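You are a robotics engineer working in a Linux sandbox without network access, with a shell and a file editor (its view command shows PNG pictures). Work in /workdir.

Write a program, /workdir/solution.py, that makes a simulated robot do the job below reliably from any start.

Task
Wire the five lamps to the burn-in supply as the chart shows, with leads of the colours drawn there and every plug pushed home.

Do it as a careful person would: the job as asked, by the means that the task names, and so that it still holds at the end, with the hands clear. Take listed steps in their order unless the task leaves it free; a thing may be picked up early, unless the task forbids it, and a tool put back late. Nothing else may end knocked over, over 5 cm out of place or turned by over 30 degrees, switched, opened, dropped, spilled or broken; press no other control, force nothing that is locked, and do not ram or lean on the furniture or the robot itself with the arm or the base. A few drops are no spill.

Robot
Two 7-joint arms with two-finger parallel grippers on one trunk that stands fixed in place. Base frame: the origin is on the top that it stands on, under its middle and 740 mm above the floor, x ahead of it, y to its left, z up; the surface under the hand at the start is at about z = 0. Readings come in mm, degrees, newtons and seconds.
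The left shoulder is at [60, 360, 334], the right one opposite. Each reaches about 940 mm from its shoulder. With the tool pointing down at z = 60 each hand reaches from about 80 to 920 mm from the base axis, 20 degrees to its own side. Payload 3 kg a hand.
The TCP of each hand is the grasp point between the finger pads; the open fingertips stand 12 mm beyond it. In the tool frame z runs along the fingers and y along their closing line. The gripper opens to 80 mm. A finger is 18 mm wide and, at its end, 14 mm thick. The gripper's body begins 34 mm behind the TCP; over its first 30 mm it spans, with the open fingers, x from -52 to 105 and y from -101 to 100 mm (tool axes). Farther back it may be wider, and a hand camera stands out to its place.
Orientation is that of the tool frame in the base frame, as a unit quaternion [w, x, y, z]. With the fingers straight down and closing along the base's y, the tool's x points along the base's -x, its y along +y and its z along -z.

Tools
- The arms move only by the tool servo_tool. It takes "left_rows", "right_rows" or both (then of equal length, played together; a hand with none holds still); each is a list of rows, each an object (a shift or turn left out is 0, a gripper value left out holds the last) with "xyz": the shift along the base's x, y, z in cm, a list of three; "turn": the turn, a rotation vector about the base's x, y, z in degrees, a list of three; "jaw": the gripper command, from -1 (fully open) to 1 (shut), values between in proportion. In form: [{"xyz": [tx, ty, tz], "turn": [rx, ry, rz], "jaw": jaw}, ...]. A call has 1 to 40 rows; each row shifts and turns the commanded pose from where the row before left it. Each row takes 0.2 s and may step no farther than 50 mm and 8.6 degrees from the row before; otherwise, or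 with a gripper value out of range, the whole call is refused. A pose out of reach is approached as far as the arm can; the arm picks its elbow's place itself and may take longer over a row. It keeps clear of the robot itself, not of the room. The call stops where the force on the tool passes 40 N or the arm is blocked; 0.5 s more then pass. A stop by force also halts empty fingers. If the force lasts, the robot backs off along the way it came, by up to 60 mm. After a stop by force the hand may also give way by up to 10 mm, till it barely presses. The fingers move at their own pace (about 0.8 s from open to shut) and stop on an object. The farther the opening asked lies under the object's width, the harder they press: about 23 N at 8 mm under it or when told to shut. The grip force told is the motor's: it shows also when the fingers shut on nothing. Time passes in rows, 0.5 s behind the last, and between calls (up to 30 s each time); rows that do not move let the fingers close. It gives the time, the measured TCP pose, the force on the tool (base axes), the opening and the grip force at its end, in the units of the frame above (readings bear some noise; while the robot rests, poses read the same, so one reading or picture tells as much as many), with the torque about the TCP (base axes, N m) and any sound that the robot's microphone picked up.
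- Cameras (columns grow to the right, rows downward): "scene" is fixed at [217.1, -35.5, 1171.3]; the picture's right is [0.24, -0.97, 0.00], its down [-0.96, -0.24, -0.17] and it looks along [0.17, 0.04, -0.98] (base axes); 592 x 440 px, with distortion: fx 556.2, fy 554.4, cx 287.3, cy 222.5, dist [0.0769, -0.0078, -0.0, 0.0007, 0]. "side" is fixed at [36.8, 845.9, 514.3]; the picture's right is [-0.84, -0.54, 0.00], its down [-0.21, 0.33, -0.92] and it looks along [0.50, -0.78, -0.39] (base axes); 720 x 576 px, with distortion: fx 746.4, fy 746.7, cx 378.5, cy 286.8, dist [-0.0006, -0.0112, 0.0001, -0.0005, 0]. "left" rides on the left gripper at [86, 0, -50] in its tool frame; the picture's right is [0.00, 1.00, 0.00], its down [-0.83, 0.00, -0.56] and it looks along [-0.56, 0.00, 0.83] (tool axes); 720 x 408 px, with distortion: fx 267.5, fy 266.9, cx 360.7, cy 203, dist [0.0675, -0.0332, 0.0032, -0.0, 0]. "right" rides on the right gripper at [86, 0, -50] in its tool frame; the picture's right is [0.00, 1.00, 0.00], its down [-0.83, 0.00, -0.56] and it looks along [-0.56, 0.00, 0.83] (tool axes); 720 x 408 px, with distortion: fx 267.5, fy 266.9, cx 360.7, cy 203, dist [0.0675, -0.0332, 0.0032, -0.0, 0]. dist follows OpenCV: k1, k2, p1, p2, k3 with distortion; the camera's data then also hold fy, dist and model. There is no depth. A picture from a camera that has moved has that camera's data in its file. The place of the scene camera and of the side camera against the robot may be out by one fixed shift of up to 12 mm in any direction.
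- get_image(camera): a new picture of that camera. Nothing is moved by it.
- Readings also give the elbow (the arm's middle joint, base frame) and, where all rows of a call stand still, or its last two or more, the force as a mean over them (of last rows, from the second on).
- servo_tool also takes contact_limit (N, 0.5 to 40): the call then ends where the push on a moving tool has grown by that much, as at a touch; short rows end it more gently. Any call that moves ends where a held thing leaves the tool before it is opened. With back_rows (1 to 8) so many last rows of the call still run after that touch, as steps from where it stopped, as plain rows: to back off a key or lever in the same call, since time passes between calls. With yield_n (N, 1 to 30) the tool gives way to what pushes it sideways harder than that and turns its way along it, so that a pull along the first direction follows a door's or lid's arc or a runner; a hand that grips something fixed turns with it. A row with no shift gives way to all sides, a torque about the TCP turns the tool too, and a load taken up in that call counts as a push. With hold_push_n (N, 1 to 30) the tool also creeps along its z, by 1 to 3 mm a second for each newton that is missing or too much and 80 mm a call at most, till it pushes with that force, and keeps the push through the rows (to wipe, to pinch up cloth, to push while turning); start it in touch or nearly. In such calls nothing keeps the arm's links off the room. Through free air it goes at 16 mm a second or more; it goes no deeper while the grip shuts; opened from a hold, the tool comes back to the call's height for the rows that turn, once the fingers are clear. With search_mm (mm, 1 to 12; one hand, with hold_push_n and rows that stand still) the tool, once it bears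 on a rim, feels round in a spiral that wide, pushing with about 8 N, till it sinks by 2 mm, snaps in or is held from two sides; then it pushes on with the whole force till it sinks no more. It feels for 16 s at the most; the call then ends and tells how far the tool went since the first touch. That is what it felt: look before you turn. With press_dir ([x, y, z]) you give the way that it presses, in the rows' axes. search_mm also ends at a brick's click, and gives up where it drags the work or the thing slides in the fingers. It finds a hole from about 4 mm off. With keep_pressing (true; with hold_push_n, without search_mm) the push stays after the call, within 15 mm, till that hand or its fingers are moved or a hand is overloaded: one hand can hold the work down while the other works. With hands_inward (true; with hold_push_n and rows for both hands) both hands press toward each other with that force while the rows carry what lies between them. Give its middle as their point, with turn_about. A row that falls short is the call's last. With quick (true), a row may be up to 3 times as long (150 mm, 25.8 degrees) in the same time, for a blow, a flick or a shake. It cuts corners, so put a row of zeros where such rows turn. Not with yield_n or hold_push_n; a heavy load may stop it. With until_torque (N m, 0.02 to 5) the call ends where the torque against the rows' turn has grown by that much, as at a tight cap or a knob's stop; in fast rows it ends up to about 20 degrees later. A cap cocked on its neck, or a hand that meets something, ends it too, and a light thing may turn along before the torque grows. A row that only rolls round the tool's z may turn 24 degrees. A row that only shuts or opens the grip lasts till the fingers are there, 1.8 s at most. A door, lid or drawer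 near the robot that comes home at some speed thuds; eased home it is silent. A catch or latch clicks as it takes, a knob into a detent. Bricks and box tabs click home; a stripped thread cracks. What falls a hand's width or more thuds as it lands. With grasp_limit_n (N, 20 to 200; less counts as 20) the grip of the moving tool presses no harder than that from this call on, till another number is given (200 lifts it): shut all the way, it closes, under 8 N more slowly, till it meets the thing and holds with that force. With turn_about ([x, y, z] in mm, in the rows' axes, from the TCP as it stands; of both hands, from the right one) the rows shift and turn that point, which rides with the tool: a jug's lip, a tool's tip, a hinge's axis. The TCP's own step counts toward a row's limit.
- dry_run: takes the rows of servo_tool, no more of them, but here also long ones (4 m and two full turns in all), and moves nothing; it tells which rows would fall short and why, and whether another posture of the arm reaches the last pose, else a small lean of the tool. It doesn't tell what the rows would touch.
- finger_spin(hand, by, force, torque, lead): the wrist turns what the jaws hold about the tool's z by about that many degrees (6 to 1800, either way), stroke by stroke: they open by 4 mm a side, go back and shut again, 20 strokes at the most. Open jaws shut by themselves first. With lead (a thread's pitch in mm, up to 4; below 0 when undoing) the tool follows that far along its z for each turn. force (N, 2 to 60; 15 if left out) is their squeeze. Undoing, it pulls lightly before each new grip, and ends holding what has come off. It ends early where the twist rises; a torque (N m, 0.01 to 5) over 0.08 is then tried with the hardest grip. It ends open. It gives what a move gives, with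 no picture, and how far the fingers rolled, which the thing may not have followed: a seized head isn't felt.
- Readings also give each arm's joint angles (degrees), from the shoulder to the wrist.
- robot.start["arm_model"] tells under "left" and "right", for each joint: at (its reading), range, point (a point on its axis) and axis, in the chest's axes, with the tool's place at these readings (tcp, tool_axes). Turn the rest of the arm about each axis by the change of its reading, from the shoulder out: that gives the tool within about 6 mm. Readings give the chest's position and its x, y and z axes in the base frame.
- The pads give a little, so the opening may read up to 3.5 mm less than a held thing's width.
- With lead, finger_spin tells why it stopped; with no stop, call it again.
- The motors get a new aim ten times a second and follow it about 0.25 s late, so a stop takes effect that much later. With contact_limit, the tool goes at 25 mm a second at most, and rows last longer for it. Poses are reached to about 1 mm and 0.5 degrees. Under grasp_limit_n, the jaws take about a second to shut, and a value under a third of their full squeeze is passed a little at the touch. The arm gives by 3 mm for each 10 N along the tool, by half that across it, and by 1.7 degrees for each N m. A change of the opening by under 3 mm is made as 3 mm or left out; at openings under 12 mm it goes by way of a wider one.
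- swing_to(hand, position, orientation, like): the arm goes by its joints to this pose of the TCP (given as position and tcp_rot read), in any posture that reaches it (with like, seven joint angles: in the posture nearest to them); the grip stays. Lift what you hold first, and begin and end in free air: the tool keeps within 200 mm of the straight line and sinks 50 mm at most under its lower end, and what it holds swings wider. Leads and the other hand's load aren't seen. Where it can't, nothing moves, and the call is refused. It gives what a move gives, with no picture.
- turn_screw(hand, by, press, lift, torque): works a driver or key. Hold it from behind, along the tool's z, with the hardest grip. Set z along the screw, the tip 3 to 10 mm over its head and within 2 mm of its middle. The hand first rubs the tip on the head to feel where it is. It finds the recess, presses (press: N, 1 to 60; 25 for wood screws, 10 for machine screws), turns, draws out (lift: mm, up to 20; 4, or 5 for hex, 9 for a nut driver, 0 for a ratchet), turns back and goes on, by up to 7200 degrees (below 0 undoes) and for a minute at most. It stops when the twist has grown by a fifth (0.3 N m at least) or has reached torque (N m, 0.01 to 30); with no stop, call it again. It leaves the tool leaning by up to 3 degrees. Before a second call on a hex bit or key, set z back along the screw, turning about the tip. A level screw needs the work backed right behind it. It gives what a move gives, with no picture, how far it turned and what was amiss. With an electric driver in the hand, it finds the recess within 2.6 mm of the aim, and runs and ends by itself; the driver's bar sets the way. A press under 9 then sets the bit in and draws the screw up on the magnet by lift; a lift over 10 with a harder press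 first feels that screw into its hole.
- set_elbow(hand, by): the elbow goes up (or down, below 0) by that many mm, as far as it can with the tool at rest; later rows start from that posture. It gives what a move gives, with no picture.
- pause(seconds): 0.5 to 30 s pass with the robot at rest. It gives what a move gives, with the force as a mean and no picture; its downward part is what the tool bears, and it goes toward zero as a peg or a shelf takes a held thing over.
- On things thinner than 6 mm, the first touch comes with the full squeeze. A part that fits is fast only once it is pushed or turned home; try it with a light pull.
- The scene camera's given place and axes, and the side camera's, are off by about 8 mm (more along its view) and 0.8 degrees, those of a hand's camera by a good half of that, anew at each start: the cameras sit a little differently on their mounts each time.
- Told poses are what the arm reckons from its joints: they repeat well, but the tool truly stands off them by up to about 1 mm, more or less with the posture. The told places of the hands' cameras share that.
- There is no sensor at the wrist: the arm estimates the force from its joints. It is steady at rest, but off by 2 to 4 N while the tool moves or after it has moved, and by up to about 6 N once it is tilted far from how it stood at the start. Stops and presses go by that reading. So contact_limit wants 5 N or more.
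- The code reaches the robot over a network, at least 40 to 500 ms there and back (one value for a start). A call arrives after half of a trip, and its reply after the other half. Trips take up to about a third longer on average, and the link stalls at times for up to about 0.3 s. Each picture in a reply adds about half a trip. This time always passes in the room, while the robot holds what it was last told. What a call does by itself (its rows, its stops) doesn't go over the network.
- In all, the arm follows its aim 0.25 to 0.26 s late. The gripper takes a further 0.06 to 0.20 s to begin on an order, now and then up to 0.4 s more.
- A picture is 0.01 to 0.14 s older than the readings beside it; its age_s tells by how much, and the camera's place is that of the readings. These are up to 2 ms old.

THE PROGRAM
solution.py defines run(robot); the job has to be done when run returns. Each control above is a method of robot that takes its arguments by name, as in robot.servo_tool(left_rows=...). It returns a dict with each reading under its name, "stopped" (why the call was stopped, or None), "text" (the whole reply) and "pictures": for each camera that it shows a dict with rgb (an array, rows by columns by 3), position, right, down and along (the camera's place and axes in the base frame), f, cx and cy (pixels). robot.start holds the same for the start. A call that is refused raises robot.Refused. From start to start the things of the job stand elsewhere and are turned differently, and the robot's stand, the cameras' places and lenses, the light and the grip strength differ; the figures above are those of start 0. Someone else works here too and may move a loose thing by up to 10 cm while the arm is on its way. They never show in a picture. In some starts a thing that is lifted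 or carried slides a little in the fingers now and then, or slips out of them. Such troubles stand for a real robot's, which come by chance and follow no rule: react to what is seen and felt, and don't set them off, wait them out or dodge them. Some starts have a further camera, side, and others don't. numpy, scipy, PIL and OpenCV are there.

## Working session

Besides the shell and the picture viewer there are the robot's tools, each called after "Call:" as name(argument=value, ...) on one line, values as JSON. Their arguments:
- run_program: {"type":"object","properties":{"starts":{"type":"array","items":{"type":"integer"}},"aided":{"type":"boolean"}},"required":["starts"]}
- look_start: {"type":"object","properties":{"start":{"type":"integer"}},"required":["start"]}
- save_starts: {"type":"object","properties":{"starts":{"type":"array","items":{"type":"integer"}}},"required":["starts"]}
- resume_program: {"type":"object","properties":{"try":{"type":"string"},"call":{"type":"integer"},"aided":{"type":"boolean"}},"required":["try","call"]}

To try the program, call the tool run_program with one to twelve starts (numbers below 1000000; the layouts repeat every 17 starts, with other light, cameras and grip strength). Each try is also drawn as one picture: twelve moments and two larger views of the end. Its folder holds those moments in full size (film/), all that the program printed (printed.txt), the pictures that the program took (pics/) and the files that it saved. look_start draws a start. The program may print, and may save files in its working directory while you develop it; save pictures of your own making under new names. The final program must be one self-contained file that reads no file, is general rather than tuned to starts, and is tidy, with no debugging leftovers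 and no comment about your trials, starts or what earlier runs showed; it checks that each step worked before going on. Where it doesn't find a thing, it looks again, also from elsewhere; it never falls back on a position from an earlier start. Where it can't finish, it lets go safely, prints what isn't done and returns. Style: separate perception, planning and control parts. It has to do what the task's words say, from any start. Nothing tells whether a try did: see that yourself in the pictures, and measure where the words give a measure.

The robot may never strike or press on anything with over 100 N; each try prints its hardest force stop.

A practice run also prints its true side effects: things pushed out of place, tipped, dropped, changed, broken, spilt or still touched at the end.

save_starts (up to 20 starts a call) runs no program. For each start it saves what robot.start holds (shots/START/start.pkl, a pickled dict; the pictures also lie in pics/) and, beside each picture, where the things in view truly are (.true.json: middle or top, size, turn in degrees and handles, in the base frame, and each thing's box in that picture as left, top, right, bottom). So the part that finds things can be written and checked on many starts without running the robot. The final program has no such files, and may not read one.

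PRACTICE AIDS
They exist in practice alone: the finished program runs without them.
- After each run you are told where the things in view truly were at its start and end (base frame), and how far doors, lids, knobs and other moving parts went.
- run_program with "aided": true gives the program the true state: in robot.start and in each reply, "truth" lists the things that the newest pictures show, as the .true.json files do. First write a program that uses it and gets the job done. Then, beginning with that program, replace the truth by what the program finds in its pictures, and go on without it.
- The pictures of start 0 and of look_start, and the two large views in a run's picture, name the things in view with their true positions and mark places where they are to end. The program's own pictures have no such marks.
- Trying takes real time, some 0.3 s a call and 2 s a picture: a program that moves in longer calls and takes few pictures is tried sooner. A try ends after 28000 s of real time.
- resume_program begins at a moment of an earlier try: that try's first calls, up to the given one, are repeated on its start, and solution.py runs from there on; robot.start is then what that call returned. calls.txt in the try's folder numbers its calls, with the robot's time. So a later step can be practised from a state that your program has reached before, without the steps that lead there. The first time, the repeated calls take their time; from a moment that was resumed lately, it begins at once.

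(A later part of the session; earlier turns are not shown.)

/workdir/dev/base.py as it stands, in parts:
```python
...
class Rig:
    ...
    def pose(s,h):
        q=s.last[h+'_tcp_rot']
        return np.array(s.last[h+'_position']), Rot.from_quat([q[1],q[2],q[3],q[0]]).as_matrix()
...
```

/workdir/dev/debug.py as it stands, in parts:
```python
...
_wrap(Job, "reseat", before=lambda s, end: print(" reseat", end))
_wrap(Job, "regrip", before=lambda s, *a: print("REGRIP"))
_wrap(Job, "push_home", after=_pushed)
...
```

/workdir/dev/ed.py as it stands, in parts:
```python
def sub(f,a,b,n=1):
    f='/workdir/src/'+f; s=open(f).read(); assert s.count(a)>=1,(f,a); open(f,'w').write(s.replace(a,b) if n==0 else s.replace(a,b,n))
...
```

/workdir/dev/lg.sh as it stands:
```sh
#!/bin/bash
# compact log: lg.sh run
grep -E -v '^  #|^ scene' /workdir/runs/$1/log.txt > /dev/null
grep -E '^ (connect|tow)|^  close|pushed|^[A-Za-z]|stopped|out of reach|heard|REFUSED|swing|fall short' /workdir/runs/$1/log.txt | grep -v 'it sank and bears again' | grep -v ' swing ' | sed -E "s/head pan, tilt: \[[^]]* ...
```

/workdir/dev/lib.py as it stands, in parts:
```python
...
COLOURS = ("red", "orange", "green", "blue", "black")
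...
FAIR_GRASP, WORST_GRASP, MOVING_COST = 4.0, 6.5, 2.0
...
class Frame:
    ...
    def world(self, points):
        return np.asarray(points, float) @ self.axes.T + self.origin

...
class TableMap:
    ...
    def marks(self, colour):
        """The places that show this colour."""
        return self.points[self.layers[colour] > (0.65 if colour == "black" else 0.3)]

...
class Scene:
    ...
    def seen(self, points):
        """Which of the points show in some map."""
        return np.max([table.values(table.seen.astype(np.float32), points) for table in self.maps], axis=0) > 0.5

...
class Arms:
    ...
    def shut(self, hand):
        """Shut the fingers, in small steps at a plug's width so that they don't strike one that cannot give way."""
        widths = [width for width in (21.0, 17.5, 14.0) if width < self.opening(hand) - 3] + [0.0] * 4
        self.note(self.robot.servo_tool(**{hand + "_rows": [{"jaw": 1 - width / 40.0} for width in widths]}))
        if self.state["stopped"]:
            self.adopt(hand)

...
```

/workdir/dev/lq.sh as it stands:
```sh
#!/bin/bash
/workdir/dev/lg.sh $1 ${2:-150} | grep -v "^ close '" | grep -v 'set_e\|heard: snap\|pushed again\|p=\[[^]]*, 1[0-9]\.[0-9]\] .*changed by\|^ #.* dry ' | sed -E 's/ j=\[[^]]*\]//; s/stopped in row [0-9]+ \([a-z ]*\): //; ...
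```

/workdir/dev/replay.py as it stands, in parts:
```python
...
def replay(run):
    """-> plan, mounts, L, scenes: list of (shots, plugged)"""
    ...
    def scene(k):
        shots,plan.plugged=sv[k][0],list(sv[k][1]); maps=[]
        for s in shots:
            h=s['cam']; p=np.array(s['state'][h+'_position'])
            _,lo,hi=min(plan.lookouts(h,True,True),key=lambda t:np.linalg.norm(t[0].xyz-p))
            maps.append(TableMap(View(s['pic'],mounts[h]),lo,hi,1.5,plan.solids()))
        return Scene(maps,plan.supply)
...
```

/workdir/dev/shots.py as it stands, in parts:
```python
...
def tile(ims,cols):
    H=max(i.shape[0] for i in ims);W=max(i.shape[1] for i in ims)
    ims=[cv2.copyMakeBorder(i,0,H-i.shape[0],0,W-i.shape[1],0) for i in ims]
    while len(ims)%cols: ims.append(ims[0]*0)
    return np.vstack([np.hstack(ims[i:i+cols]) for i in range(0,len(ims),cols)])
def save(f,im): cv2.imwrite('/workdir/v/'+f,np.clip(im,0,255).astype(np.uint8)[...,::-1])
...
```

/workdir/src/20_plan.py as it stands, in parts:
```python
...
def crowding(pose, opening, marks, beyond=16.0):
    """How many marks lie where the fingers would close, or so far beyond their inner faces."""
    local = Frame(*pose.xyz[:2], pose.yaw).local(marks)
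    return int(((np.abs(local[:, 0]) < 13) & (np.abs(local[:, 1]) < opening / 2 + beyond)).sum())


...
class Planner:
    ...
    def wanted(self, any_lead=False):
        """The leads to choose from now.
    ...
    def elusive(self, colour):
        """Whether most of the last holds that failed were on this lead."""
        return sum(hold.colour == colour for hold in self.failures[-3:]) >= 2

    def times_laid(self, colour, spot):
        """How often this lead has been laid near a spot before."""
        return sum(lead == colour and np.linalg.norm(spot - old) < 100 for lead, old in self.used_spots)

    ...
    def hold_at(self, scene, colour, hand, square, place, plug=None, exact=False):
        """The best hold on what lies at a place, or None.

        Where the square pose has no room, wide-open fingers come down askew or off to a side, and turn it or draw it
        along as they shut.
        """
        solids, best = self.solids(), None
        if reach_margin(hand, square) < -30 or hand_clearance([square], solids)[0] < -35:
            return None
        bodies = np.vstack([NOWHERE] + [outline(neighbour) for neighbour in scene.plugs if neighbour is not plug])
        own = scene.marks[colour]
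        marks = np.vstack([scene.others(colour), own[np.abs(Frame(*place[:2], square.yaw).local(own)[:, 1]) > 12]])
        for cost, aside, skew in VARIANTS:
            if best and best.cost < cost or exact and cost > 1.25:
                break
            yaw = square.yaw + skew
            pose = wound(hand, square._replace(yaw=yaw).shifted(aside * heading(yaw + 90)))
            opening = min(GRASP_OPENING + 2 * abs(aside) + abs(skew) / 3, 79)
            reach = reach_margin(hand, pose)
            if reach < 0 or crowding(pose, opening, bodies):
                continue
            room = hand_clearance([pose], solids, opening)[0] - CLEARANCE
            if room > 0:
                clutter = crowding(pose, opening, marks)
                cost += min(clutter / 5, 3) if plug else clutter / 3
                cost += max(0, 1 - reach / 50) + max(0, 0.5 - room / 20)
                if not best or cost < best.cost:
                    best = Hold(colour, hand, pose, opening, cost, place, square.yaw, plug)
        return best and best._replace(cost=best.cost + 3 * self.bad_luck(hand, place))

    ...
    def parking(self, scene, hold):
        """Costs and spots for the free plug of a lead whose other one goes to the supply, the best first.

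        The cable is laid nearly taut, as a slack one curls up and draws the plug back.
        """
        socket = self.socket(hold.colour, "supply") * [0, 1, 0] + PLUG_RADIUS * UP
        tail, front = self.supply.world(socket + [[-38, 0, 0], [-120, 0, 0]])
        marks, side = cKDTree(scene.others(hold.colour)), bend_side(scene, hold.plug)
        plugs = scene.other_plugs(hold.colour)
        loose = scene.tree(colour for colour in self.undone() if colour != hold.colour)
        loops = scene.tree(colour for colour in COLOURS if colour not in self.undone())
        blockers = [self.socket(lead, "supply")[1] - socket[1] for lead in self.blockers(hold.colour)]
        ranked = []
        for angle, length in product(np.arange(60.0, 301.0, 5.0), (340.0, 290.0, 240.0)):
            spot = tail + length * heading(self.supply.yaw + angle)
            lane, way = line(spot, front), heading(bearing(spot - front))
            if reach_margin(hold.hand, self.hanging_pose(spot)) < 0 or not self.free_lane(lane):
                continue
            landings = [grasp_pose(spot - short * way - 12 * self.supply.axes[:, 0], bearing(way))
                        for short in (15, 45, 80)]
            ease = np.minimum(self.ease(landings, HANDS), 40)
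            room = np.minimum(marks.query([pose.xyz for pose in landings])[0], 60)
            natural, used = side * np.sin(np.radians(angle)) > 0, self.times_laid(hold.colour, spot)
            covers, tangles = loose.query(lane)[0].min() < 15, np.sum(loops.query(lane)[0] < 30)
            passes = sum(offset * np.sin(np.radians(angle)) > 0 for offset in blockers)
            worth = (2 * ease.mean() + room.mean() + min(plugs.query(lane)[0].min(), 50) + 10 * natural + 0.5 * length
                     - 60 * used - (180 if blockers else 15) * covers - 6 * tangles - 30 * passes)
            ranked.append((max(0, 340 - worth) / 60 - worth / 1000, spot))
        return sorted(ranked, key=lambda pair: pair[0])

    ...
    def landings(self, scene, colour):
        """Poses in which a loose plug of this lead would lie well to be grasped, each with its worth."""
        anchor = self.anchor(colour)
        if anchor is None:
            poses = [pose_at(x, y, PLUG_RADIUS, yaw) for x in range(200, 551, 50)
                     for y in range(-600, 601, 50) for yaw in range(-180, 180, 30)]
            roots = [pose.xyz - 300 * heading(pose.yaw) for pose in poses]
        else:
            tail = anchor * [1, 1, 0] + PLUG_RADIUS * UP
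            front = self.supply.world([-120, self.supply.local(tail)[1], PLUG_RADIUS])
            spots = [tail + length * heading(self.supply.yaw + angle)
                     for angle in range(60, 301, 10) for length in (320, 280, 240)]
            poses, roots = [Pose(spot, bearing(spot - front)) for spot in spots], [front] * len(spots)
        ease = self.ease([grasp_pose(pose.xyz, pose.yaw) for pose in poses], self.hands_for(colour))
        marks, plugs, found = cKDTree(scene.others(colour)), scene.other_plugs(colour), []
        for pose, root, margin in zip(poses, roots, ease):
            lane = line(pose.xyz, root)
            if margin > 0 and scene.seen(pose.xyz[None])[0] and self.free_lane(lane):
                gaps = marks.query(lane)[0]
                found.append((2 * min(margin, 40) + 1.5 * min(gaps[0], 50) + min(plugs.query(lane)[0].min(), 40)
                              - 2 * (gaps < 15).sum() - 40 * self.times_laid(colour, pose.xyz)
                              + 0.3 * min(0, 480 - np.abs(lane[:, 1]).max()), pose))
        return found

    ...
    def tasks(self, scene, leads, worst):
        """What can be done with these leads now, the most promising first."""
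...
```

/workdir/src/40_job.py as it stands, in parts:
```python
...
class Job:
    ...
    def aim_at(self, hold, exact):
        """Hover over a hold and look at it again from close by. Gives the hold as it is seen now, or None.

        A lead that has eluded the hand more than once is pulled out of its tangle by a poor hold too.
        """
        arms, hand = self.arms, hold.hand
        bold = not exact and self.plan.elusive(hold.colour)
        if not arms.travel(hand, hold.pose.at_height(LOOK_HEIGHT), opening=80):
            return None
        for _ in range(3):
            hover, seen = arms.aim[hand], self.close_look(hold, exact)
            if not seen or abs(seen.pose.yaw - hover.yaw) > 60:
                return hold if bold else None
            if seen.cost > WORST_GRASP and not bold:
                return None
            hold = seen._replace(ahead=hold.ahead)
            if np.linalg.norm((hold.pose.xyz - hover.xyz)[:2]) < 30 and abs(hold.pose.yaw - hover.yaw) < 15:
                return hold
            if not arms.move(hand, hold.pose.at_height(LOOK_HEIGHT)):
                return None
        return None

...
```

```bash
cd /workdir/dev; python3 - <<'EOF'
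exec(open('/workdir/dev/ed.py').read())
sub('20_plan.py','''                cost += min(clutter / 5, 3) if plug else clutter / 3
''','''                catches = crowding(pose, opening, marks, 6.0) > 15
                cost += min(clutter / 5, 3) + 2 * catches if plug else clutter / 3
''')
sub('20_plan.py','''        along as they shut.
''','''        along as they shut. A cable that they would catch together with a plug makes that hold a poor one.
''')
sub('20_plan.py','''                     - 60 * used - (180 if blockers else 15) * covers - 6 * tangles - 30 * passes)
''','''                     - 60 * used - (180 if blockers else 15) * covers - 6 * tangles - 30 * passes
                     - 35 * np.sum(room[:2] < 25))
''')
sub('40_job.py','''        bold = not exact and self.plan.elusive(hold.colour)
''','''        bold = not exact and self.plan.elusive(hold.colour)
        worst = max(hold.cost, FAIR_GRASP) + 1 if exact else WORST_GRASP
''')
sub('40_job.py','if seen.cost > WORST_GRASP and not bold','if seen.cost > worst and not bold')
EOF
./build.sh; cat > t62.py <<'EOF'
from replay import *; import sys
ims=[]
for a in sys.argv[1:]:
    run,_,ks=a.partition(':'); plan,m,L,scene,n=replay(run)
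    for k in map(int,ks.split(',')):
        sc=scene(k); im=np.full((300,520,3),200,np.uint8); px=lambda p:(int((480-p[1])/2),int((640-p[0])/2))
        for c,col in zip(COLOURS,[(255,0,0),(255,128,0),(0,160,0),(0,0,255),(0,0,0)]):
            for p in sc.marks[c]: cv2.circle(im,px(p),0,col,-1)
        cv2.polylines(im,[np.array([px(p) for p in plan.supply.world([[0,-173,0],[0,173,0],[171,173,0],[171,-173,0]])])],True,(90,90,90))
        t=next(iter(plan.tasks(sc,plan.wanted(),4)),None)
        if t:
            cv2.circle(im,px(t.hold.pose.xyz),8,(255,255,0),1); e=t.spot if t.connects else t.way[-1].xyz
            if e is not None: cv2.drawMarker(im,px(e),(255,0,255),0,12,1)
            cv2.putText(im,f"{run[-3:]}:{k} {t.hold.colour} {'conn' if t.connects else 'move'} {t.cost:.1f}",(4,14),0,.5,(0,0,0),1)
        ims.append(im)
save('a.png',tile(ims,3))
EOF
python3 t62.py 042_start136:1,2 037_start121:3,4 037_start128:4,5 037_start134:7,8 042_start151:9,10 035_start87:3 042_start141:8
```

```text
(no output)
```

View /workdir/v/a.png

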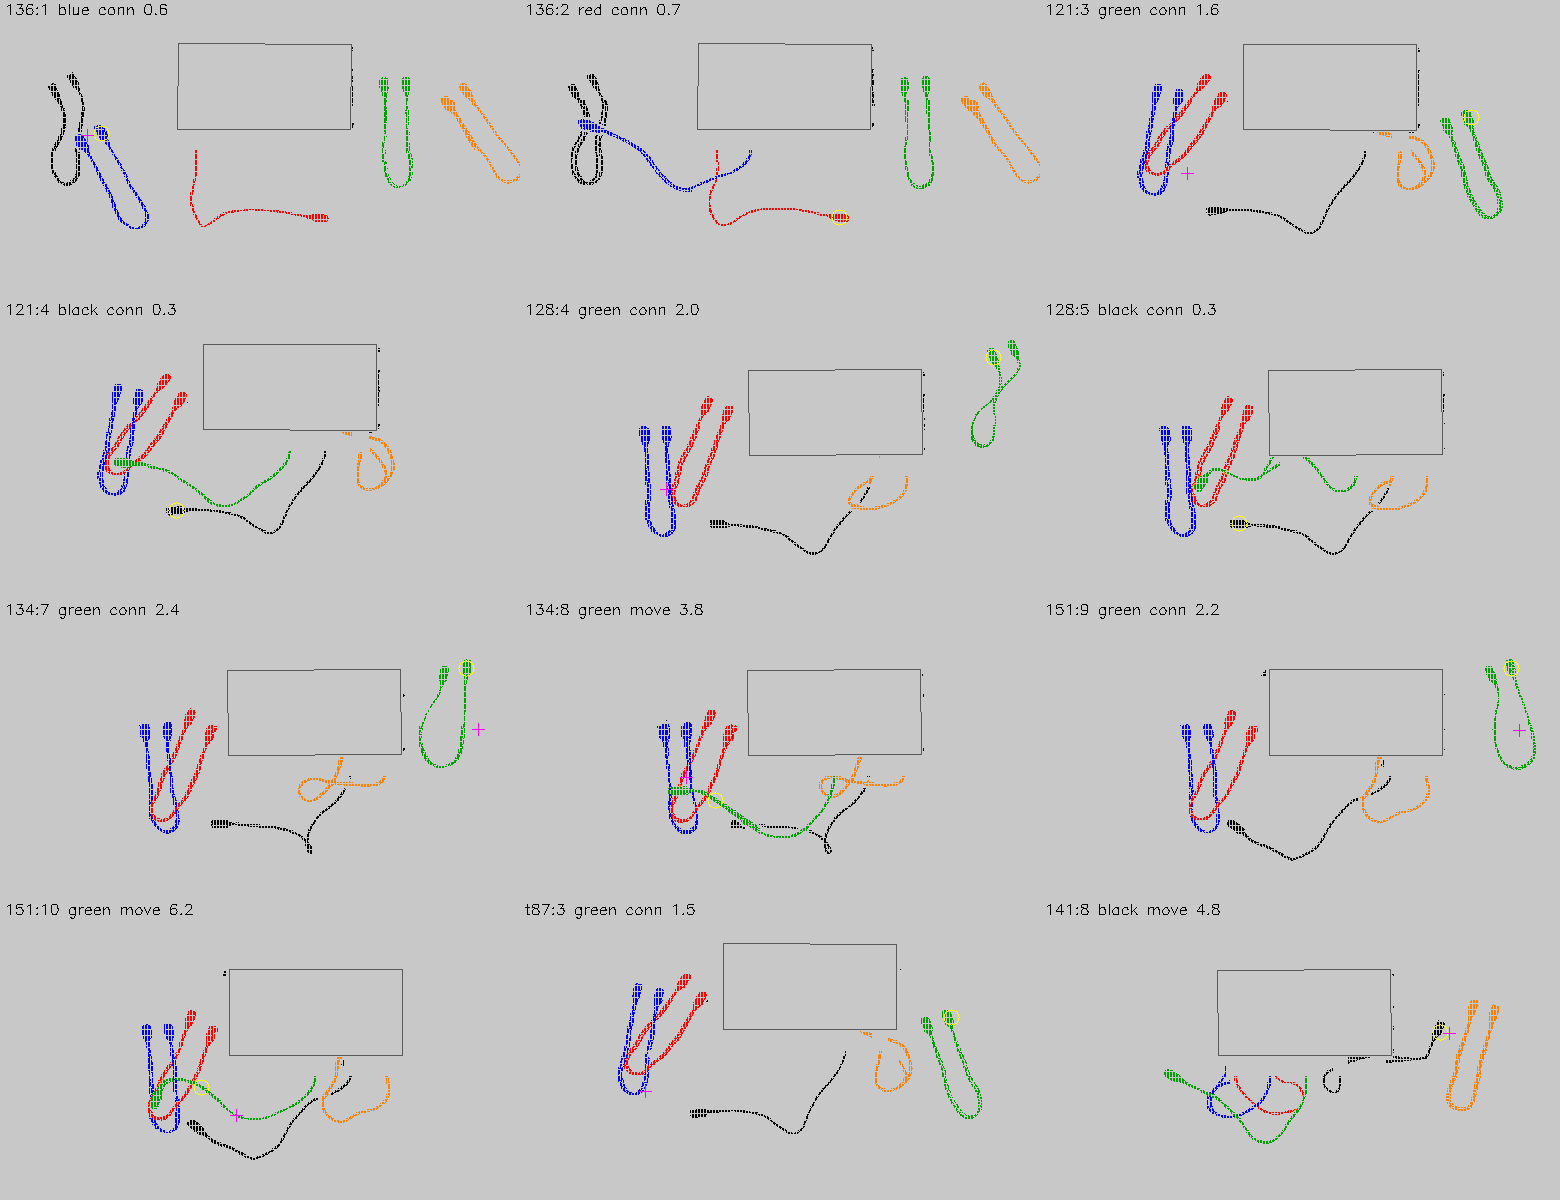

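```bash
cd /workdir/dev; python3 - <<'EOF'
exec(open('/workdir/dev/ed.py').read())
sub('20_plan.py','''                              - 2 * (gaps < 15).sum() - 40 * self.times_laid(colour, pose.xyz)
''','''                              - 2 * (gaps < 15).sum() - 50 * (gaps[0] < 25) - 40 * self.times_laid(colour, pose.xyz)
''')
EOF
cd ..; dev/build.sh dev/debug.py
```

```text
(no output)
```

Call:
run_program(starts=[152,153,154,155,156,157,158,159,160,162,164,168])

```text
start 152: the program ran to its end; ended at 1342 s after 398 calls; force stops 0; side effects: none; picture: runs/045_start152/film.png
truly, at the start (base frame, mm): red lead middle [258.0, 314.0, 4.0]; red plug middle [378.0, 321.0, 7.0], turned -95.0 degrees; red plug middle [373.0, 277.0, 7.0], turned -97.0 degrees; blue lead middle [270.0, 358.0, 4.0]; blue plug middle [377.0, 402.0, 7.0], turned -80.0 degrees; blue plug middle [394.0, 364.0, 7.0], turned -84.0 degrees; green lead middle [461.0, -145.0, 6.0]; green plug middle [584.0, -142.0, 7.0], turned -118.0 degrees; green plug middle [563.0, -181.0, 7.0], turned -118.0 degrees; black lead middle [325.0, 491.0, 3.0]; black plug middle [442.0, 516.0, 7.0], turned -89.0 degrees; black plug middle [443.0, 472.0, 7.0], turned -89.0 degrees; orange lead middle [373.0, -175.0, 3.0]; orange plug middle [496.0, -186.0, 7.0], turned -120.0 degrees; orange plug middle [474.0, -224.0, 7.0], turned -120.0 degrees; wiring chart middle [658.0, 514.0, 133.0], turned -79.0 degrees
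truly, at the end (base frame, mm): red lead middle [329.0, 189.0, 51.0]; red plug middle [366.0, 180.0, 40.0], turned -90.0 degrees; red plug middle [446.0, 115.0, 98.0], turned -90.0 degrees; blue lead middle [320.0, 183.0, 64.0]; blue plug middle [446.0, 180.0, 98.0], turned 90.0 degrees; blue plug middle [366.0, 115.0, 40.0], turned -90.0 degrees; green lead middle [324.0, -51.0, 50.0]; green plug middle [446.0, -80.0, 98.0], turned -90.0 degrees; green plug middle [366.0, 50.0, 40.0], turned -90.0 degrees; black lead middle [314.0, -20.0, 59.0]; black plug middle [366.0, -15.0, 40.0], turned -90.0 degrees; black plug middle [446.0, 50.0, 98.0], turned -90.0 degrees; orange lead middle [324.0, -11.0, 49.0]; orange plug middle [446.0, -15.0, 98.0], turned 90.0 degrees; orange plug middle [366.0, -80.0, 40.0], turned -90.0 degrees
REGRIP
REGRIP
REGRIP
REGRIP
REGRIP
REGRIP
REGRIP
REGRIP
REGRIP
REGRIP
inspect 0
done in 12 clock 1334
real time 893 cpu 34

start 153: the program ran to its end; ended at 1252 s after 374 calls; force stops 0; side effects: none; picture: runs/045_start153/film.png
truly, at the start (base frame, mm): red lead middle [230.0, 157.0, 3.0]; red plug middle [345.0, 193.0, 7.0], turned -83.0 degrees; red plug middle [350.0, 149.0, 7.0], turned -83.0 degrees; blue lead middle [259.0, 241.0, 3.0]; blue plug middle [354.0, 315.0, 7.0], turned -62.0 degrees; blue plug middle [374.0, 276.0, 7.0], turned -62.0 degrees; green lead middle [352.0, -315.0, 3.0]; green plug middle [469.0, -289.0, 7.0], turned -88.0 degrees; green plug middle [470.0, -333.0, 7.0], turned -88.0 degrees; black lead middle [357.0, 345.0, 3.0]; black plug middle [458.0, 375.0, 7.0], turned -61.0 degrees; black plug middle [479.0, 336.0, 7.0], turned -61.0 degrees; orange lead middle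 [349.0, -501.0, 3.0]; orange plug middle [433.0, -415.0, 7.0], turned -55.0 degrees; orange plug middle [458.0, -451.0, 7.0], turned -55.0 degrees; wiring chart middle [676.0, 331.0, 133.0], turned -82.0 degrees
truly, at the end (base frame, mm): red lead middle [314.0, 20.0, 37.0]; red plug middle [366.0, 80.0, 40.0], turned -90.0 degrees; red plug middle [446.0, 15.0, 98.0], turned 78.0 degrees; blue lead middle [313.0, 81.0, 39.0]; blue plug middle [446.0, 80.0, 98.0], turned 91.0 degrees; blue plug middle [366.0, 15.0, 40.0], turned -90.0 degrees; green lead middle [311.0, -147.0, 39.0]; green plug middle [446.0, -180.0, 98.0], turned 90.0 degrees; green plug middle [366.0, -50.0, 40.0], turned -90.0 degrees; black lead middle [353.0, -48.0, 41.0]; black plug middle [366.0, -115.0, 40.0], turned -90.0 degrees; black plug middle [446.0, -50.0, 98.0], turned 90.0 degrees; orange lead middle [344.0, -197.0, 38.0]; orange plug middle [366.0, -180.0, 40.0], turned -90.0 degrees; orange plug middle [446.0, -115.0, 98.0], turned 90.0 degrees
REGRIP
REGRIP
REGRIP
REGRIP
REGRIP
REGRIP
REGRIP
REGRIP
REGRIP
REGRIP
inspect 0
done in 11 clock 1246
real time 790 cpu 21

start 154: the program ran to its end; ended at 1185 s after 375 calls; force stops 0; side effects: none; picture: runs/045_start154/film.png
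truly, at the start (base frame, mm): red lead middle [338.0, 140.0, 3.0]; red plug middle [441.0, 202.0, 7.0], turned -70.0 degrees; red plug middle [457.0, 160.0, 7.0], turned -70.0 degrees; blue lead middle [284.0, 329.0, 3.0]; blue plug middle [402.0, 310.0, 7.0], turned -110.0 degrees; blue plug middle [387.0, 268.0, 7.0], turned -110.0 degrees; green lead middle [449.0, -272.0, 3.0]; green plug middle [572.0, -262.0, 7.0], turned -109.0 degrees; green plug middle [558.0, -304.0, 7.0], turned -109.0 degrees; black lead middle [310.0, 426.0, 3.0]; black plug middle [430.0, 439.0, 7.0], turned -94.0 degrees; black plug middle [426.0, 395.0, 7.0], turned -94.0 degrees; orange lead middle [311.0, -394.0, 3.0]; orange plug middle [431.0, -395.0, 7.0], turned -101.0 degrees; orange plug middle [423.0, -439.0, 7.0], turned -101.0 degrees; wiring chart middle [670.0, 254.0, 133.0], turned -79.0 degrees
truly, at the end (base frame, mm): red lead middle [324.0, 0.0, 40.0]; red plug middle [446.0, 15.0, 98.0], turned 90.0 degrees; red plug middle [366.0, 80.0, 40.0], turned -90.0 degrees; blue lead middle [317.0, 81.0, 36.0]; blue plug middle [446.0, 80.0, 98.0], turned 93.0 degrees; blue plug middle [366.0, 15.0, 40.0], turned -90.0 degrees; green lead middle [310.0, -145.0, 45.0]; green plug middle [446.0, -180.0, 98.0], turned 90.0 degrees; green plug middle [366.0, -50.0, 40.0], turned -90.0 degrees; black lead middle [313.0, -42.0, 41.0]; black plug middle [366.0, -115.0, 40.0], turned -90.0 degrees; black plug middle [446.0, -50.0, 98.0], turned 90.0 degrees; orange lead middle [344.0, -197.0, 38.0]; orange plug middle [366.0, -180.0, 40.0], turned -90.0 degrees; orange plug middle [446.0, -115.0, 98.0], turned 90.0 degrees
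REGRIP
REGRIP
REGRIP
REGRIP
REGRIP
REGRIP
REGRIP
REGRIP
REGRIP
REGRIP
inspect 0
done in 11 clock 1181
real time 776 cpu 25

start 155: the program ran to its end; ended at 1321 s after 398 calls; force stops 0; side effects: none; picture: runs/045_start155/film.png
truly, at the start (base frame, mm): red lead middle [364.0, 205.0, 4.0]; red plug middle [478.0, 152.0, 7.0], turned -126.0 degrees; red plug middle [441.0, 120.0, 7.0], turned -120.0 degrees; blue lead middle [335.0, 246.0, 3.0]; blue plug middle [456.0, 246.0, 7.0], turned -103.0 degrees; blue plug middle [446.0, 203.0, 7.0], turned -102.0 degrees; green lead middle [287.0, -396.0, 3.0]; green plug middle [390.0, -333.0, 7.0], turned -69.0 degrees; green plug middle [405.0, -375.0, 7.0], turned -69.0 degrees; black lead middle [361.0, 330.0, 3.0]; black plug middle [470.0, 379.0, 7.0], turned -76.0 degrees; black plug middle [482.0, 337.0, 7.0], turned -76.0 degrees; orange lead middle [458.0, -387.0, 5.0]; orange plug middle [567.0, -431.0, 7.0], turned -123.0 degrees; orange plug middle [542.0, -467.0, 7.0], turned -124.0 degrees; wiring chart middle [650.0, 360.0, 133.0], turned -85.0 degrees
truly, at the end (base frame, mm): red lead middle [329.0, 20.0, 46.0]; red plug middle [366.0, 30.0, 40.0], turned -90.0 degrees; red plug middle [446.0, -35.0, 98.0], turned 90.0 degrees; blue lead middle [324.0, 42.0, 49.0]; blue plug middle [366.0, -35.0, 40.0], turned -90.0 degrees; blue plug middle [446.0, 30.0, 98.0], turned -90.0 degrees; green lead middle [321.0, -194.0, 43.0]; green plug middle [446.0, -230.0, 98.0], turned -90.0 degrees; green plug middle [366.0, -100.0, 40.0], turned -90.0 degrees; black lead middle [321.0, -91.0, 32.0]; black plug middle [366.0, -165.0, 40.0], turned -90.0 degrees; black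 plug middle [446.0, -100.0, 98.0], turned 90.0 degrees; orange lead middle [329.0, -236.0, 43.0]; orange plug middle [366.0, -230.0, 40.0], turned -90.0 degrees; orange plug middle [446.0, -165.0, 98.0], turned 90.0 degrees
REGRIP
REGRIP
REGRIP
REGRIP
REGRIP
REGRIP
REGRIP
REGRIP
REGRIP
REGRIP
inspect 0
done in 12 clock 1317
real time 879 cpu 44

start 156: the program ran to its end; ended at 1210 s after 376 calls; force stops 0; side effects: none; picture: runs/045_start156/film.png
truly, at the start (base frame, mm): red lead middle [343.0, 215.0, 3.0]; red plug middle [463.0, 218.0, 7.0], turned -100.0 degrees; red plug middle [456.0, 174.0, 7.0], turned -100.0 degrees; blue lead middle [276.0, 349.0, 4.0]; blue plug middle [390.0, 314.0, 7.0], turned -115.0 degrees; blue plug middle [370.0, 275.0, 7.0], turned -118.0 degrees; green lead middle [296.0, -266.0, 3.0]; green plug middle [415.0, -283.0, 7.0], turned -108.0 degrees; green plug middle [401.0, -324.0, 7.0], turned -108.0 degrees; black lead middle [266.0, 380.0, 6.0]; black plug middle [373.0, 432.0, 7.0], turned -75.0 degrees; black plug middle [389.0, 380.0, 7.0], turned -84.0 degrees; orange lead middle [401.0, -374.0, 3.0]; orange plug middle [521.0, -364.0, 7.0], turned -96.0 degrees; orange plug middle [516.0, -408.0, 7.0], turned -96.0 degrees; wiring chart middle [659.0, 352.0, 133.0], turned -79.0 degrees
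truly, at the end (base frame, mm): red lead middle [323.0, 3.0, 60.0]; red plug middle [366.0, 80.0, 40.0], turned -90.0 degrees; red plug middle [446.0, 15.0, 98.0], turned 90.0 degrees; blue lead middle [314.0, 81.0, 36.0]; blue plug middle [446.0, 80.0, 98.0], turned -90.0 degrees; blue plug middle [366.0, 15.0, 40.0], turned -90.0 degrees; green lead middle [326.0, -83.0, 52.0]; green plug middle [366.0, -50.0, 40.0], turned 90.0 degrees; green plug middle [446.0, -180.0, 98.0], turned 90.0 degrees; black lead middle [318.0, -42.0, 34.0]; black plug middle [366.0, -115.0, 40.0], turned -90.0 degrees; black plug middle [446.0, -50.0, 98.0], turned 90.0 degrees; orange lead middle [344.0, -196.0, 38.0]; orange plug middle [366.0, -180.0, 40.0], turned -90.0 degrees; orange plug middle [446.0, -115.0, 98.0], turned 90.0 degrees
REGRIP
REGRIP
REGRIP
REGRIP
REGRIP
REGRIP
REGRIP
REGRIP
REGRIP
REGRIP
inspect 0
done in 11 clock 1205
real time 795 cpu 25

start 157: the program ran to its end; ended at 2355 s after 699 calls; force stops 0; side effects: none; picture: runs/045_start157/film.png
truly, at the start (base frame, mm): red lead middle [217.0, 60.0, 3.0]; red plug middle [327.0, 107.0, 7.0], turned -77.0 degrees; red plug middle [337.0, 64.0, 7.0], turned -77.0 degrees; blue lead middle [410.0, 280.0, 3.0]; blue plug middle [524.0, 318.0, 7.0], turned -82.0 degrees; blue plug middle [530.0, 274.0, 7.0], turned -82.0 degrees; green lead middle [373.0, -335.0, 4.0]; green plug middle [472.0, -268.0, 7.0], turned -60.0 degrees; green plug middle [489.0, -303.0, 7.0], turned -68.0 degrees; black lead middle [399.0, 497.0, 3.0]; black plug middle [510.0, 452.0, 7.0], turned -123.0 degrees; black plug middle [486.0, 415.0, 7.0], turned -123.0 degrees; orange lead middle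 [318.0, -392.0, 4.0]; orange plug middle [440.0, -396.0, 7.0], turned -99.0 degrees; orange plug middle [427.0, -443.0, 7.0], turned -105.0 degrees; wiring chart middle [701.0, 305.0, 133.0], turned -86.0 degrees
truly, at the end (base frame, mm): red lead middle [342.0, -8.0, 49.0]; red plug middle [366.0, 80.0, 40.0], turned -104.0 degrees; red plug middle [446.0, 15.0, 98.0], turned 90.0 degrees; blue lead middle [335.0, 107.0, 37.0]; blue plug middle [446.0, 80.0, 98.0], turned 94.0 degrees; blue plug middle [366.0, 15.0, 40.0], turned -91.0 degrees; green lead middle [346.0, -137.0, 46.0]; green plug middle [445.0, -180.0, 97.0], turned 102.0 degrees; green plug middle [366.0, -50.0, 40.0], turned 90.0 degrees; black lead middle [321.0, -47.0, 43.0]; black plug middle [446.0, -50.0, 98.0], turned 98.0 degrees; black plug middle [366.0, -115.0, 40.0], turned -90.0 degrees; orange lead middle [346.0, -199.0, 35.0]; orange plug middle [445.0, -115.0, 97.0], turned 90.0 degrees; orange plug middle [366.0, -180.0, 40.0], turned -90.0 degrees
REGRIP
REGRIP
REGRIP
REGRIP
REGRIP
FAILED push black
REGRIP
REGRIP
REGRIP
REGRIP
REGRIP
FAILED lay black
PUTBACK black stopped in row 17 (right hand): the force on the tool changed by as much as was asked; the commanded pose now lies on the row's line, as far along as the tool got
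inspect 1
inspect 1
MISSED red
REGRIP
REGRIP
REGRIP
inspect 0
done in 19 clock 2350
real time 1513 cpu 68

start 158: the program ran to its end; ended at 1308 s after 383 calls; force stops 0; side effects: none; picture: runs/045_start158/film.png
truly, at the start (base frame, mm): red lead middle [237.0, 158.0, 3.0]; red plug middle [337.0, 224.0, 7.0], turned -67.0 degrees; red plug middle [354.0, 184.0, 7.0], turned -67.0 degrees; blue lead middle [280.0, 302.0, 3.0]; blue plug middle [399.0, 314.0, 7.0], turned -95.0 degrees; blue plug middle [396.0, 270.0, 7.0], turned -95.0 degrees; green lead middle [325.0, -279.0, 3.0]; green plug middle [447.0, -266.0, 7.0], turned -106.0 degrees; green plug middle [435.0, -308.0, 7.0], turned -107.0 degrees; black lead middle [293.0, 432.0, 3.0]; black plug middle [413.0, 443.0, 7.0], turned -95.0 degrees; black plug middle [409.0, 400.0, 7.0], turned -95.0 degrees; orange lead middle [306.0, -379.0, 3.0]; orange plug middle [426.0, -387.0, 7.0], turned -104.0 degrees; orange plug middle [415.0, -430.0, 7.0], turned -104.0 degrees; wiring chart middle [597.0, 272.0, 133.0], turned -82.0 degrees
truly, at the end (base frame, mm): red lead middle [265.0, 21.0, 39.0]; red plug middle [316.0, 80.0, 40.0], turned -90.0 degrees; red plug middle [396.0, 15.0, 98.0], turned 89.0 degrees; blue lead middle [265.0, 81.0, 39.0]; blue plug middle [396.0, 80.0, 98.0], turned 90.0 degrees; blue plug middle [316.0, 15.0, 40.0], turned -90.0 degrees; green lead middle [279.0, -84.0, 55.0]; green plug middle [316.0, -50.0, 40.0], turned 90.0 degrees; green plug middle [396.0, -180.0, 98.0], turned -90.0 degrees; black lead middle [265.0, -37.0, 49.0]; black plug middle [316.0, -115.0, 40.0], turned -90.0 degrees; black plug middle [396.0,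 -50.0, 98.0], turned 90.0 degrees; orange lead middle [291.0, -194.0, 39.0]; orange plug middle [316.0, -180.0, 40.0], turned -90.0 degrees; orange plug middle [396.0, -115.0, 98.0], turned 90.0 degrees
REGRIP
REGRIP
REGRIP
REGRIP
REGRIP
REGRIP
REGRIP
REGRIP
REGRIP
REGRIP
inspect 0
done in 11 clock 1303
real time 838 cpu 26

start 159: the program ran to its end; ended at 1199 s after 372 calls; force stops 0; side effects: none; picture: runs/045_start159/film.png
truly, at the start (base frame, mm): red lead middle [341.0, 216.0, 3.0]; red plug middle [464.0, 216.0, 7.0], turned -108.0 degrees; red plug middle [450.0, 174.0, 7.0], turned -108.0 degrees; blue lead middle [251.0, 250.0, 3.0]; blue plug middle [371.0, 256.0, 7.0], turned -98.0 degrees; blue plug middle [365.0, 212.0, 7.0], turned -98.0 degrees; green lead middle [307.0, -332.0, 3.0]; green plug middle [416.0, -281.0, 7.0], turned -76.0 degrees; green plug middle [426.0, -324.0, 7.0], turned -76.0 degrees; black lead middle [293.0, 391.0, 3.0]; black plug middle [404.0, 439.0, 7.0], turned -77.0 degrees; black plug middle [413.0, 396.0, 7.0], turned -77.0 degrees; orange lead middle [347.0, -446.0, 3.0]; orange plug middle [452.0, -386.0, 7.0], turned -70.0 degrees; orange plug middle [466.0, -427.0, 7.0], turned -70.0 degrees; wiring chart middle [670.0, 373.0, 133.0], turned -95.0 degrees
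truly, at the end (base frame, mm): red lead middle [314.0, 3.0, 35.0]; red plug middle [366.0, 80.0, 40.0], turned -90.0 degrees; red plug middle [446.0, 15.0, 98.0], turned -89.0 degrees; blue lead middle [317.0, 88.0, 35.0]; blue plug middle [366.0, 15.0, 40.0], turned -90.0 degrees; blue plug middle [446.0, 80.0, 98.0], turned 90.0 degrees; green lead middle [319.0, -142.0, 49.0]; green plug middle [446.0, -180.0, 98.0], turned 108.0 degrees; green plug middle [366.0, -50.0, 40.0], turned -90.0 degrees; black lead middle [320.0, -41.0, 32.0]; black plug middle [365.0, -115.0, 39.0], turned -90.0 degrees; black plug middle [446.0, -50.0, 98.0], turned 90.0 degrees; orange lead middle [345.0, -198.0, 38.0]; orange plug middle [366.0, -180.0, 40.0], turned -90.0 degrees; orange plug middle [446.0, -115.0, 98.0], turned 90.0 degrees
REGRIP
REGRIP
REGRIP
REGRIP
REGRIP
REGRIP
REGRIP
REGRIP
REGRIP
REGRIP
inspect 0
done in 11 clock 1194
real time 791 cpu 28

start 160: the program ran to its end; ended at 1411 s after 425 calls; force stops 0; side effects: none; picture: runs/045_start160/film.png
truly, at the start (base frame, mm): red lead middle [410.0, 177.0, 3.0]; red plug middle [514.0, 222.0, 7.0], turned -64.0 degrees; red plug middle [533.0, 183.0, 7.0], turned -64.0 degrees; blue lead middle [268.0, 258.0, 3.0]; blue plug middle [382.0, 296.0, 7.0], turned -82.0 degrees; blue plug middle [388.0, 252.0, 7.0], turned -82.0 degrees; green lead middle [349.0, -257.0, 3.0]; green plug middle [469.0, -269.0, 7.0], turned -106.0 degrees; green plug middle [457.0, -311.0, 7.0], turned -106.0 degrees; black lead middle [285.0, 352.0, 3.0]; black plug middle [402.0, 380.0, 7.0], turned -87.0 degrees; black plug middle [404.0, 337.0, 7.0], turned -87.0 degrees; orange lead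 middle [427.0, -369.0, 3.0]; orange plug middle [537.0, -319.0, 7.0], turned -76.0 degrees; orange plug middle [547.0, -362.0, 7.0], turned -76.0 degrees; wiring chart middle [712.0, 343.0, 133.0], turned -90.0 degrees
truly, at the end (base frame, mm): red lead middle [307.0, 25.0, 34.0]; red plug middle [366.0, 80.0, 40.0], turned -90.0 degrees; red plug middle [446.0, 15.0, 98.0], turned -90.0 degrees; blue lead middle [328.0, 81.0, 40.0]; blue plug middle [446.0, 80.0, 98.0], turned 90.0 degrees; blue plug middle [366.0, 15.0, 40.0], turned -90.0 degrees; green lead middle [339.0, -70.0, 55.0]; green plug middle [446.0, -180.0, 98.0], turned -90.0 degrees; green plug middle [366.0, -50.0, 40.0], turned 90.0 degrees; black lead middle [306.0, -58.0, 40.0]; black plug middle [366.0, -115.0, 40.0], turned -90.0 degrees; black plug middle [446.0, -50.0, 98.0], turned -90.0 degrees; orange lead middle [347.0, -195.0, 37.0]; orange plug middle [446.0, -115.0, 98.0], turned 90.0 degrees; orange plug middle [366.0, -180.0, 40.0], turned -90.0 degrees
REGRIP
REGRIP
REGRIP
REGRIP
REGRIP
REGRIP
REGRIP
REGRIP
REGRIP
REGRIP
inspect 0
done in 13 clock 1406
real time 901 cpu 31

start 162: the program ran to its end; ended at 1457 s after 441 calls; force stops 0; side effects: none; picture: runs/045_start162/film.png
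truly, at the start (base frame, mm): red lead middle [311.0, 131.0, 3.0]; red plug middle [429.0, 106.0, 7.0], turned -112.0 degrees; red plug middle [412.0, 66.0, 7.0], turned -112.0 degrees; blue lead middle [253.0, 204.0, 3.0]; blue plug middle [369.0, 231.0, 7.0], turned -87.0 degrees; blue plug middle [372.0, 188.0, 7.0], turned -90.0 degrees; green lead middle [429.0, -466.0, 3.0]; green plug middle [525.0, -466.0, 7.0], turned -68.0 degrees; green plug middle [542.0, -506.0, 7.0], turned -68.0 degrees; black lead middle [252.0, 275.0, 3.0]; black plug middle [366.0, 314.0, 7.0], turned -82.0 degrees; black plug middle [372.0, 270.0, 7.0], turned -82.0 degrees; orange lead middle [329.0, -526.0, 3.0]; orange plug middle [444.0, -489.0, 7.0], turned -83.0 degrees; orange plug middle [449.0, -533.0, 7.0], turned -83.0 degrees; wiring chart middle [636.0, 228.0, 133.0], turned -81.0 degrees
truly, at the end (base frame, mm): red lead middle [289.0, -6.0, 40.0]; red plug middle [316.0, -20.0, 40.0], turned 90.0 degrees; red plug middle [396.0, -85.0, 98.0], turned 90.0 degrees; blue lead middle [261.0, -20.0, 39.0]; blue plug middle [396.0, -20.0, 98.0], turned 91.0 degrees; blue plug middle [316.0, -85.0, 40.0], turned -90.0 degrees; green lead middle [312.0, -158.0, 58.0]; green plug middle [316.0, -150.0, 40.0], turned -90.0 degrees; green plug middle [396.0, -280.0, 98.0], turned -90.0 degrees; black lead middle [267.0, -140.0, 37.0]; black plug middle [316.0, -215.0, 40.0], turned -90.0 degrees; black plug middle [396.0, -150.0, 98.0], turned 90.0 degrees; orange lead middle [270.0, -223.0, 44.0]; orange plug middle [396.0, -215.0, 98.0], turned 90.0 degrees; orange plug middle [316.0, -280.0, 40.0], turned -67.0 degrees
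REGRIP
REGRIP
REGRIP
REGRIP
MISSED green
REGRIP
REGRIP
REGRIP
REGRIP
REGRIP
REGRIP
inspect 0
done in 14 clock 1451
real time 954 cpu 41

start 164: the program ran to its end; ended at 4688 s after 1488 calls; force stops 0; side effects: none; picture: runs/045_start164/film.png
truly, at the start (base frame, mm): red lead middle [257.0, 167.0, 4.0]; red plug middle [360.0, 226.0, 7.0], turned -74.0 degrees; red plug middle [373.0, 184.0, 7.0], turned -74.0 degrees; blue lead middle [168.0, 155.0, 3.0]; blue plug middle [279.0, 199.0, 7.0], turned -79.0 degrees; blue plug middle [288.0, 156.0, 7.0], turned -79.0 degrees; green lead middle [314.0, -265.0, 4.0]; green plug middle [421.0, -290.0, 7.0], turned -123.0 degrees; green plug middle [420.0, -336.0, 7.0], turned -119.0 degrees; black lead middle [355.0, 253.0, 3.0]; black plug middle [448.0, 278.0, 7.0], turned -53.0 degrees; black plug middle [475.0, 243.0, 7.0], turned -53.0 degrees; orange lead middle [372.0, -308.0, 3.0]; orange plug middle [483.0, -355.0, 7.0], turned -124.0 degrees; orange plug middle [458.0, -391.0, 7.0], turned -123.0 degrees; wiring chart middle [636.0, 306.0, 133.0], turned -86.0 degrees
truly, at the end (base frame, mm): red lead middle [249.0, 54.0, 50.0]; red plug middle [316.0, 80.0, 40.0], turned -90.0 degrees; red plug middle [396.0, 15.0, 98.0], turned -90.0 degrees; blue lead middle [260.0, 68.0, 37.0]; blue plug middle [396.0, 80.0, 98.0], turned -90.0 degrees; blue plug middle [315.0, 15.0, 40.0], turned 90.0 degrees; green lead middle [271.0, -148.0, 76.0]; green plug middle [396.0, -180.0, 98.0], turned 90.0 degrees; green plug middle [316.0, -50.0, 41.0], turned -90.0 degrees; black lead middle [286.0, -20.0, 44.0]; black plug middle [395.0, -50.0, 97.0], turned -91.0 degrees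; black plug middle [316.0, -115.0, 40.0], turned -91.0 degrees; orange lead middle [262.0, -117.0, 65.0]; orange plug middle [316.0, -180.0, 40.0], turned -91.0 degrees; orange plug middle [395.0, -115.0, 97.0], turned -15.0 degrees
MISSED blue
REGRIP
REGRIP
REGRIP
REGRIP
REGRIP
REGRIP
REGRIP
REGRIP
REGRIP
REGRIP
inspect 0
UNPLUG ('orange', 'lamp')
UNPLUG ('black', 'lamp')
FAILED lay black
FAILED push black
UNPLUG ('red', 'lamp')
UNPLUG ('green', 'lamp')
FAILED lay black
PUTBACK black stopped in row 2 (left hand): the force on the tool changed by as much as was asked; the commanded pose now lies on the row's line, as far along as the tool got
FAILED lay black
inspect 1
REGRIP
REGRIP
REGRIP
REGRIP
REGRIP
inspect 0
UNPLUG ('orange', 'lamp')
FAILED lay black
PUTBACK black stopped in row 3 (left hand): the force on the tool changed by as much as was asked; the commanded pose now lies on the row's line, as far along as the tool got
inspect 1
REGRIP
UNPLUG ('green', 'lamp')
FAILED lay green
REGRIP
MISSED orange
MISSED orange
UNPLUG ('orange', 'supply')
FAILED lay orange
REGRIP
inspect 1
REGRIP
UNPLUG ('orange', 'lamp')
UNPLUG ('green', 'supply')
REGRIP
REGRIP
REGRIP
inspect 0
done in 41 clock 4682
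real time 3092 cpu 144

start 168: the program ran to its end; ended at 1593 s after 475 calls; force stops 0; side effects: none; picture: runs/045_start168/film.png
truly, at the start (base frame, mm): red lead middle [282.0, 126.0, 4.0]; red plug middle [406.0, 101.0, 7.0], turned -113.0 degrees; red plug middle [374.0, 59.0, 7.0], turned -107.0 degrees; blue lead middle [262.0, 157.0, 3.0]; blue plug middle [378.0, 189.0, 7.0], turned -86.0 degrees; blue plug middle [381.0, 144.0, 7.0], turned -87.0 degrees; green lead middle [386.0, -461.0, 4.0]; green plug middle [493.0, -421.0, 7.0], turned -73.0 degrees; green plug middle [506.0, -463.0, 7.0], turned -73.0 degrees; black lead middle [288.0, 360.0, 3.0]; black plug middle [408.0, 356.0, 7.0], turned -103.0 degrees; black plug middle [398.0, 313.0, 7.0], turned -103.0 degrees; orange lead middle [305.0, -431.0, 3.0]; orange plug middle [425.0, -434.0, 7.0], turned -102.0 degrees; orange plug middle [416.0, -477.0, 7.0], turned -102.0 degrees; wiring chart middle [553.0, 274.0, 133.0], turned -93.0 degrees
truly, at the end (base frame, mm): red lead middle [293.0, -8.0, 46.0]; red plug middle [316.0, -20.0, 40.0], turned 90.0 degrees; red plug middle [396.0, -85.0, 98.0], turned -90.0 degrees; blue lead middle [272.0, -11.0, 34.0]; blue plug middle [316.0, -85.0, 40.0], turned -90.0 degrees; blue plug middle [396.0, -20.0, 98.0], turned 90.0 degrees; green lead middle [285.0, -226.0, 40.0]; green plug middle [396.0, -280.0, 98.0], turned -89.0 degrees; green plug middle [316.0, -150.0, 40.0], turned -90.0 degrees; black lead middle [267.0, -227.0, 78.0]; black plug middle [313.0, -216.0, 40.0], turned -89.0 degrees; black plug middle [396.0, -150.0, 98.0], turned -135.0 degrees; orange lead middle [326.0, -297.0,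 62.0]; orange plug middle [316.0, -280.0, 40.0], turned -90.0 degrees; orange plug middle [396.0, -215.0, 98.0], turned -90.0 degrees
REGRIP
REGRIP
REGRIP
REGRIP
REGRIP
REGRIP
REGRIP
REGRIP
REGRIP
REGRIP
inspect 0
done in 15 clock 1589
real time 1053 cpu 49
```

```bash
cd /workdir; sed -i 's/print("REGRIP")/print(" regrip")/' dev/debug.py; dev/lq.sh 045_start168 170 | grep -v "STOPPED\|REGRIP"; cd dev; python3 mm.py 045_start168:3,4,5,6,7,8,9,10,11,12,13,14
```

```text
 connect 'black', 'left', [405. , 354.3, 14.5], yaw=-13.5), cost=0.5, yaw=-13.5) supply [215.9 64.8 7. ]
 pushed black left [-3.8 -0.2 -0.1] 1
 tow 'orange', 'right', [ 422.8, -434.2, 14.5], yaw=-10.9), cost=1.3, yaw=-10.9)
 #70 servo r t=253 p=[224.5, 38.7, 363.8] w=13.1 heard: thud
 connect 'orange', 'left', [350.1, 248.2, 14.5], yaw=60.0), cost=0.8, yaw=60.0) supply [261.4 58.5 7. ]
 pushed orange left [-3.4 -0.2 -0.8] 1
 tow 'orange', 'right', [180.6, -93.7, 14.7], yaw=230.6, pitch=-15.0), cost=2.8, yaw=230.6, ahead=-127.0)
 connect 'orange', 'right', [ 380.8, -513.3, 14.5], yaw=-27.4), cost=0.6, yaw=-27.4) lamp None
 pushed orange right [-1.9 -0.3 -1.4] 1
 connect 'green', 'right', [ 466.4, -453. , 14.5], yaw=8.3), cost=0.4, yaw=8.3) supply [208.9 75.2 7. ]
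 pushed green right [-3.8 -0.1 -0.6] 1
 connect 'green', 'right', [194.8, 21.4, 14.5], yaw=114.5), cost=0.3, yaw=114.5) lamp None
 pushed green right [-3.9 -0.2 -0.7] 1
 tow 'black', 'right', [ 376.7, -436.2, 13. ], yaw=37.5), opening=60.0, cost=2.6, yaw=37.5, ahead=79.0)
 connect 'black', 'right', [ 392. , -471.2, 14.5], yaw=-2.2), cost=0.5, yaw=-2.2) lamp None
 pushed black right [-1.9 -0.2 -2. ] 1
 connect 'blue', 'left', [376.2, 188.9, 14.5], yaw=4.7), cost=1.0, yaw=4.7) supply [174.4 234.1 7. ]
 pushed blue left [-3.5 -0.1 -1.2] 1
 tow 'red', 'right', [314.6, 168.9, 13. ], yaw=155.0), cost=2.0, yaw=515.0, ahead=-103.0)
 connect 'red', 'left', [345. , 198. , 14.5], yaw=7.9), cost=0.3, yaw=7.9) supply [349.6 314.8 7. ]
 pushed red left [-0.1 -0.2 -0.8] 1
 connect 'red', 'right', [318.3, 246.4, 14.5], yaw=67.5), cost=0.5, yaw=67.5) lamp None
 pushed red right [-3.5 0. -0.7] 1
 tow 'blue', 'right', [169.4, 122.6, 13. ], yaw=87.9), cost=1.9, yaw=87.9, ahead=73.0)
 connect 'blue', 'right', [240.2, 171.5, 14.5], yaw=56.9), cost=0.3, yaw=56.9) lamp None
 pushed blue right [-3.8 -0.1 -0.3] 1
inspect 0
done in 15 clock 1589
real time 1053 cpu 49
```

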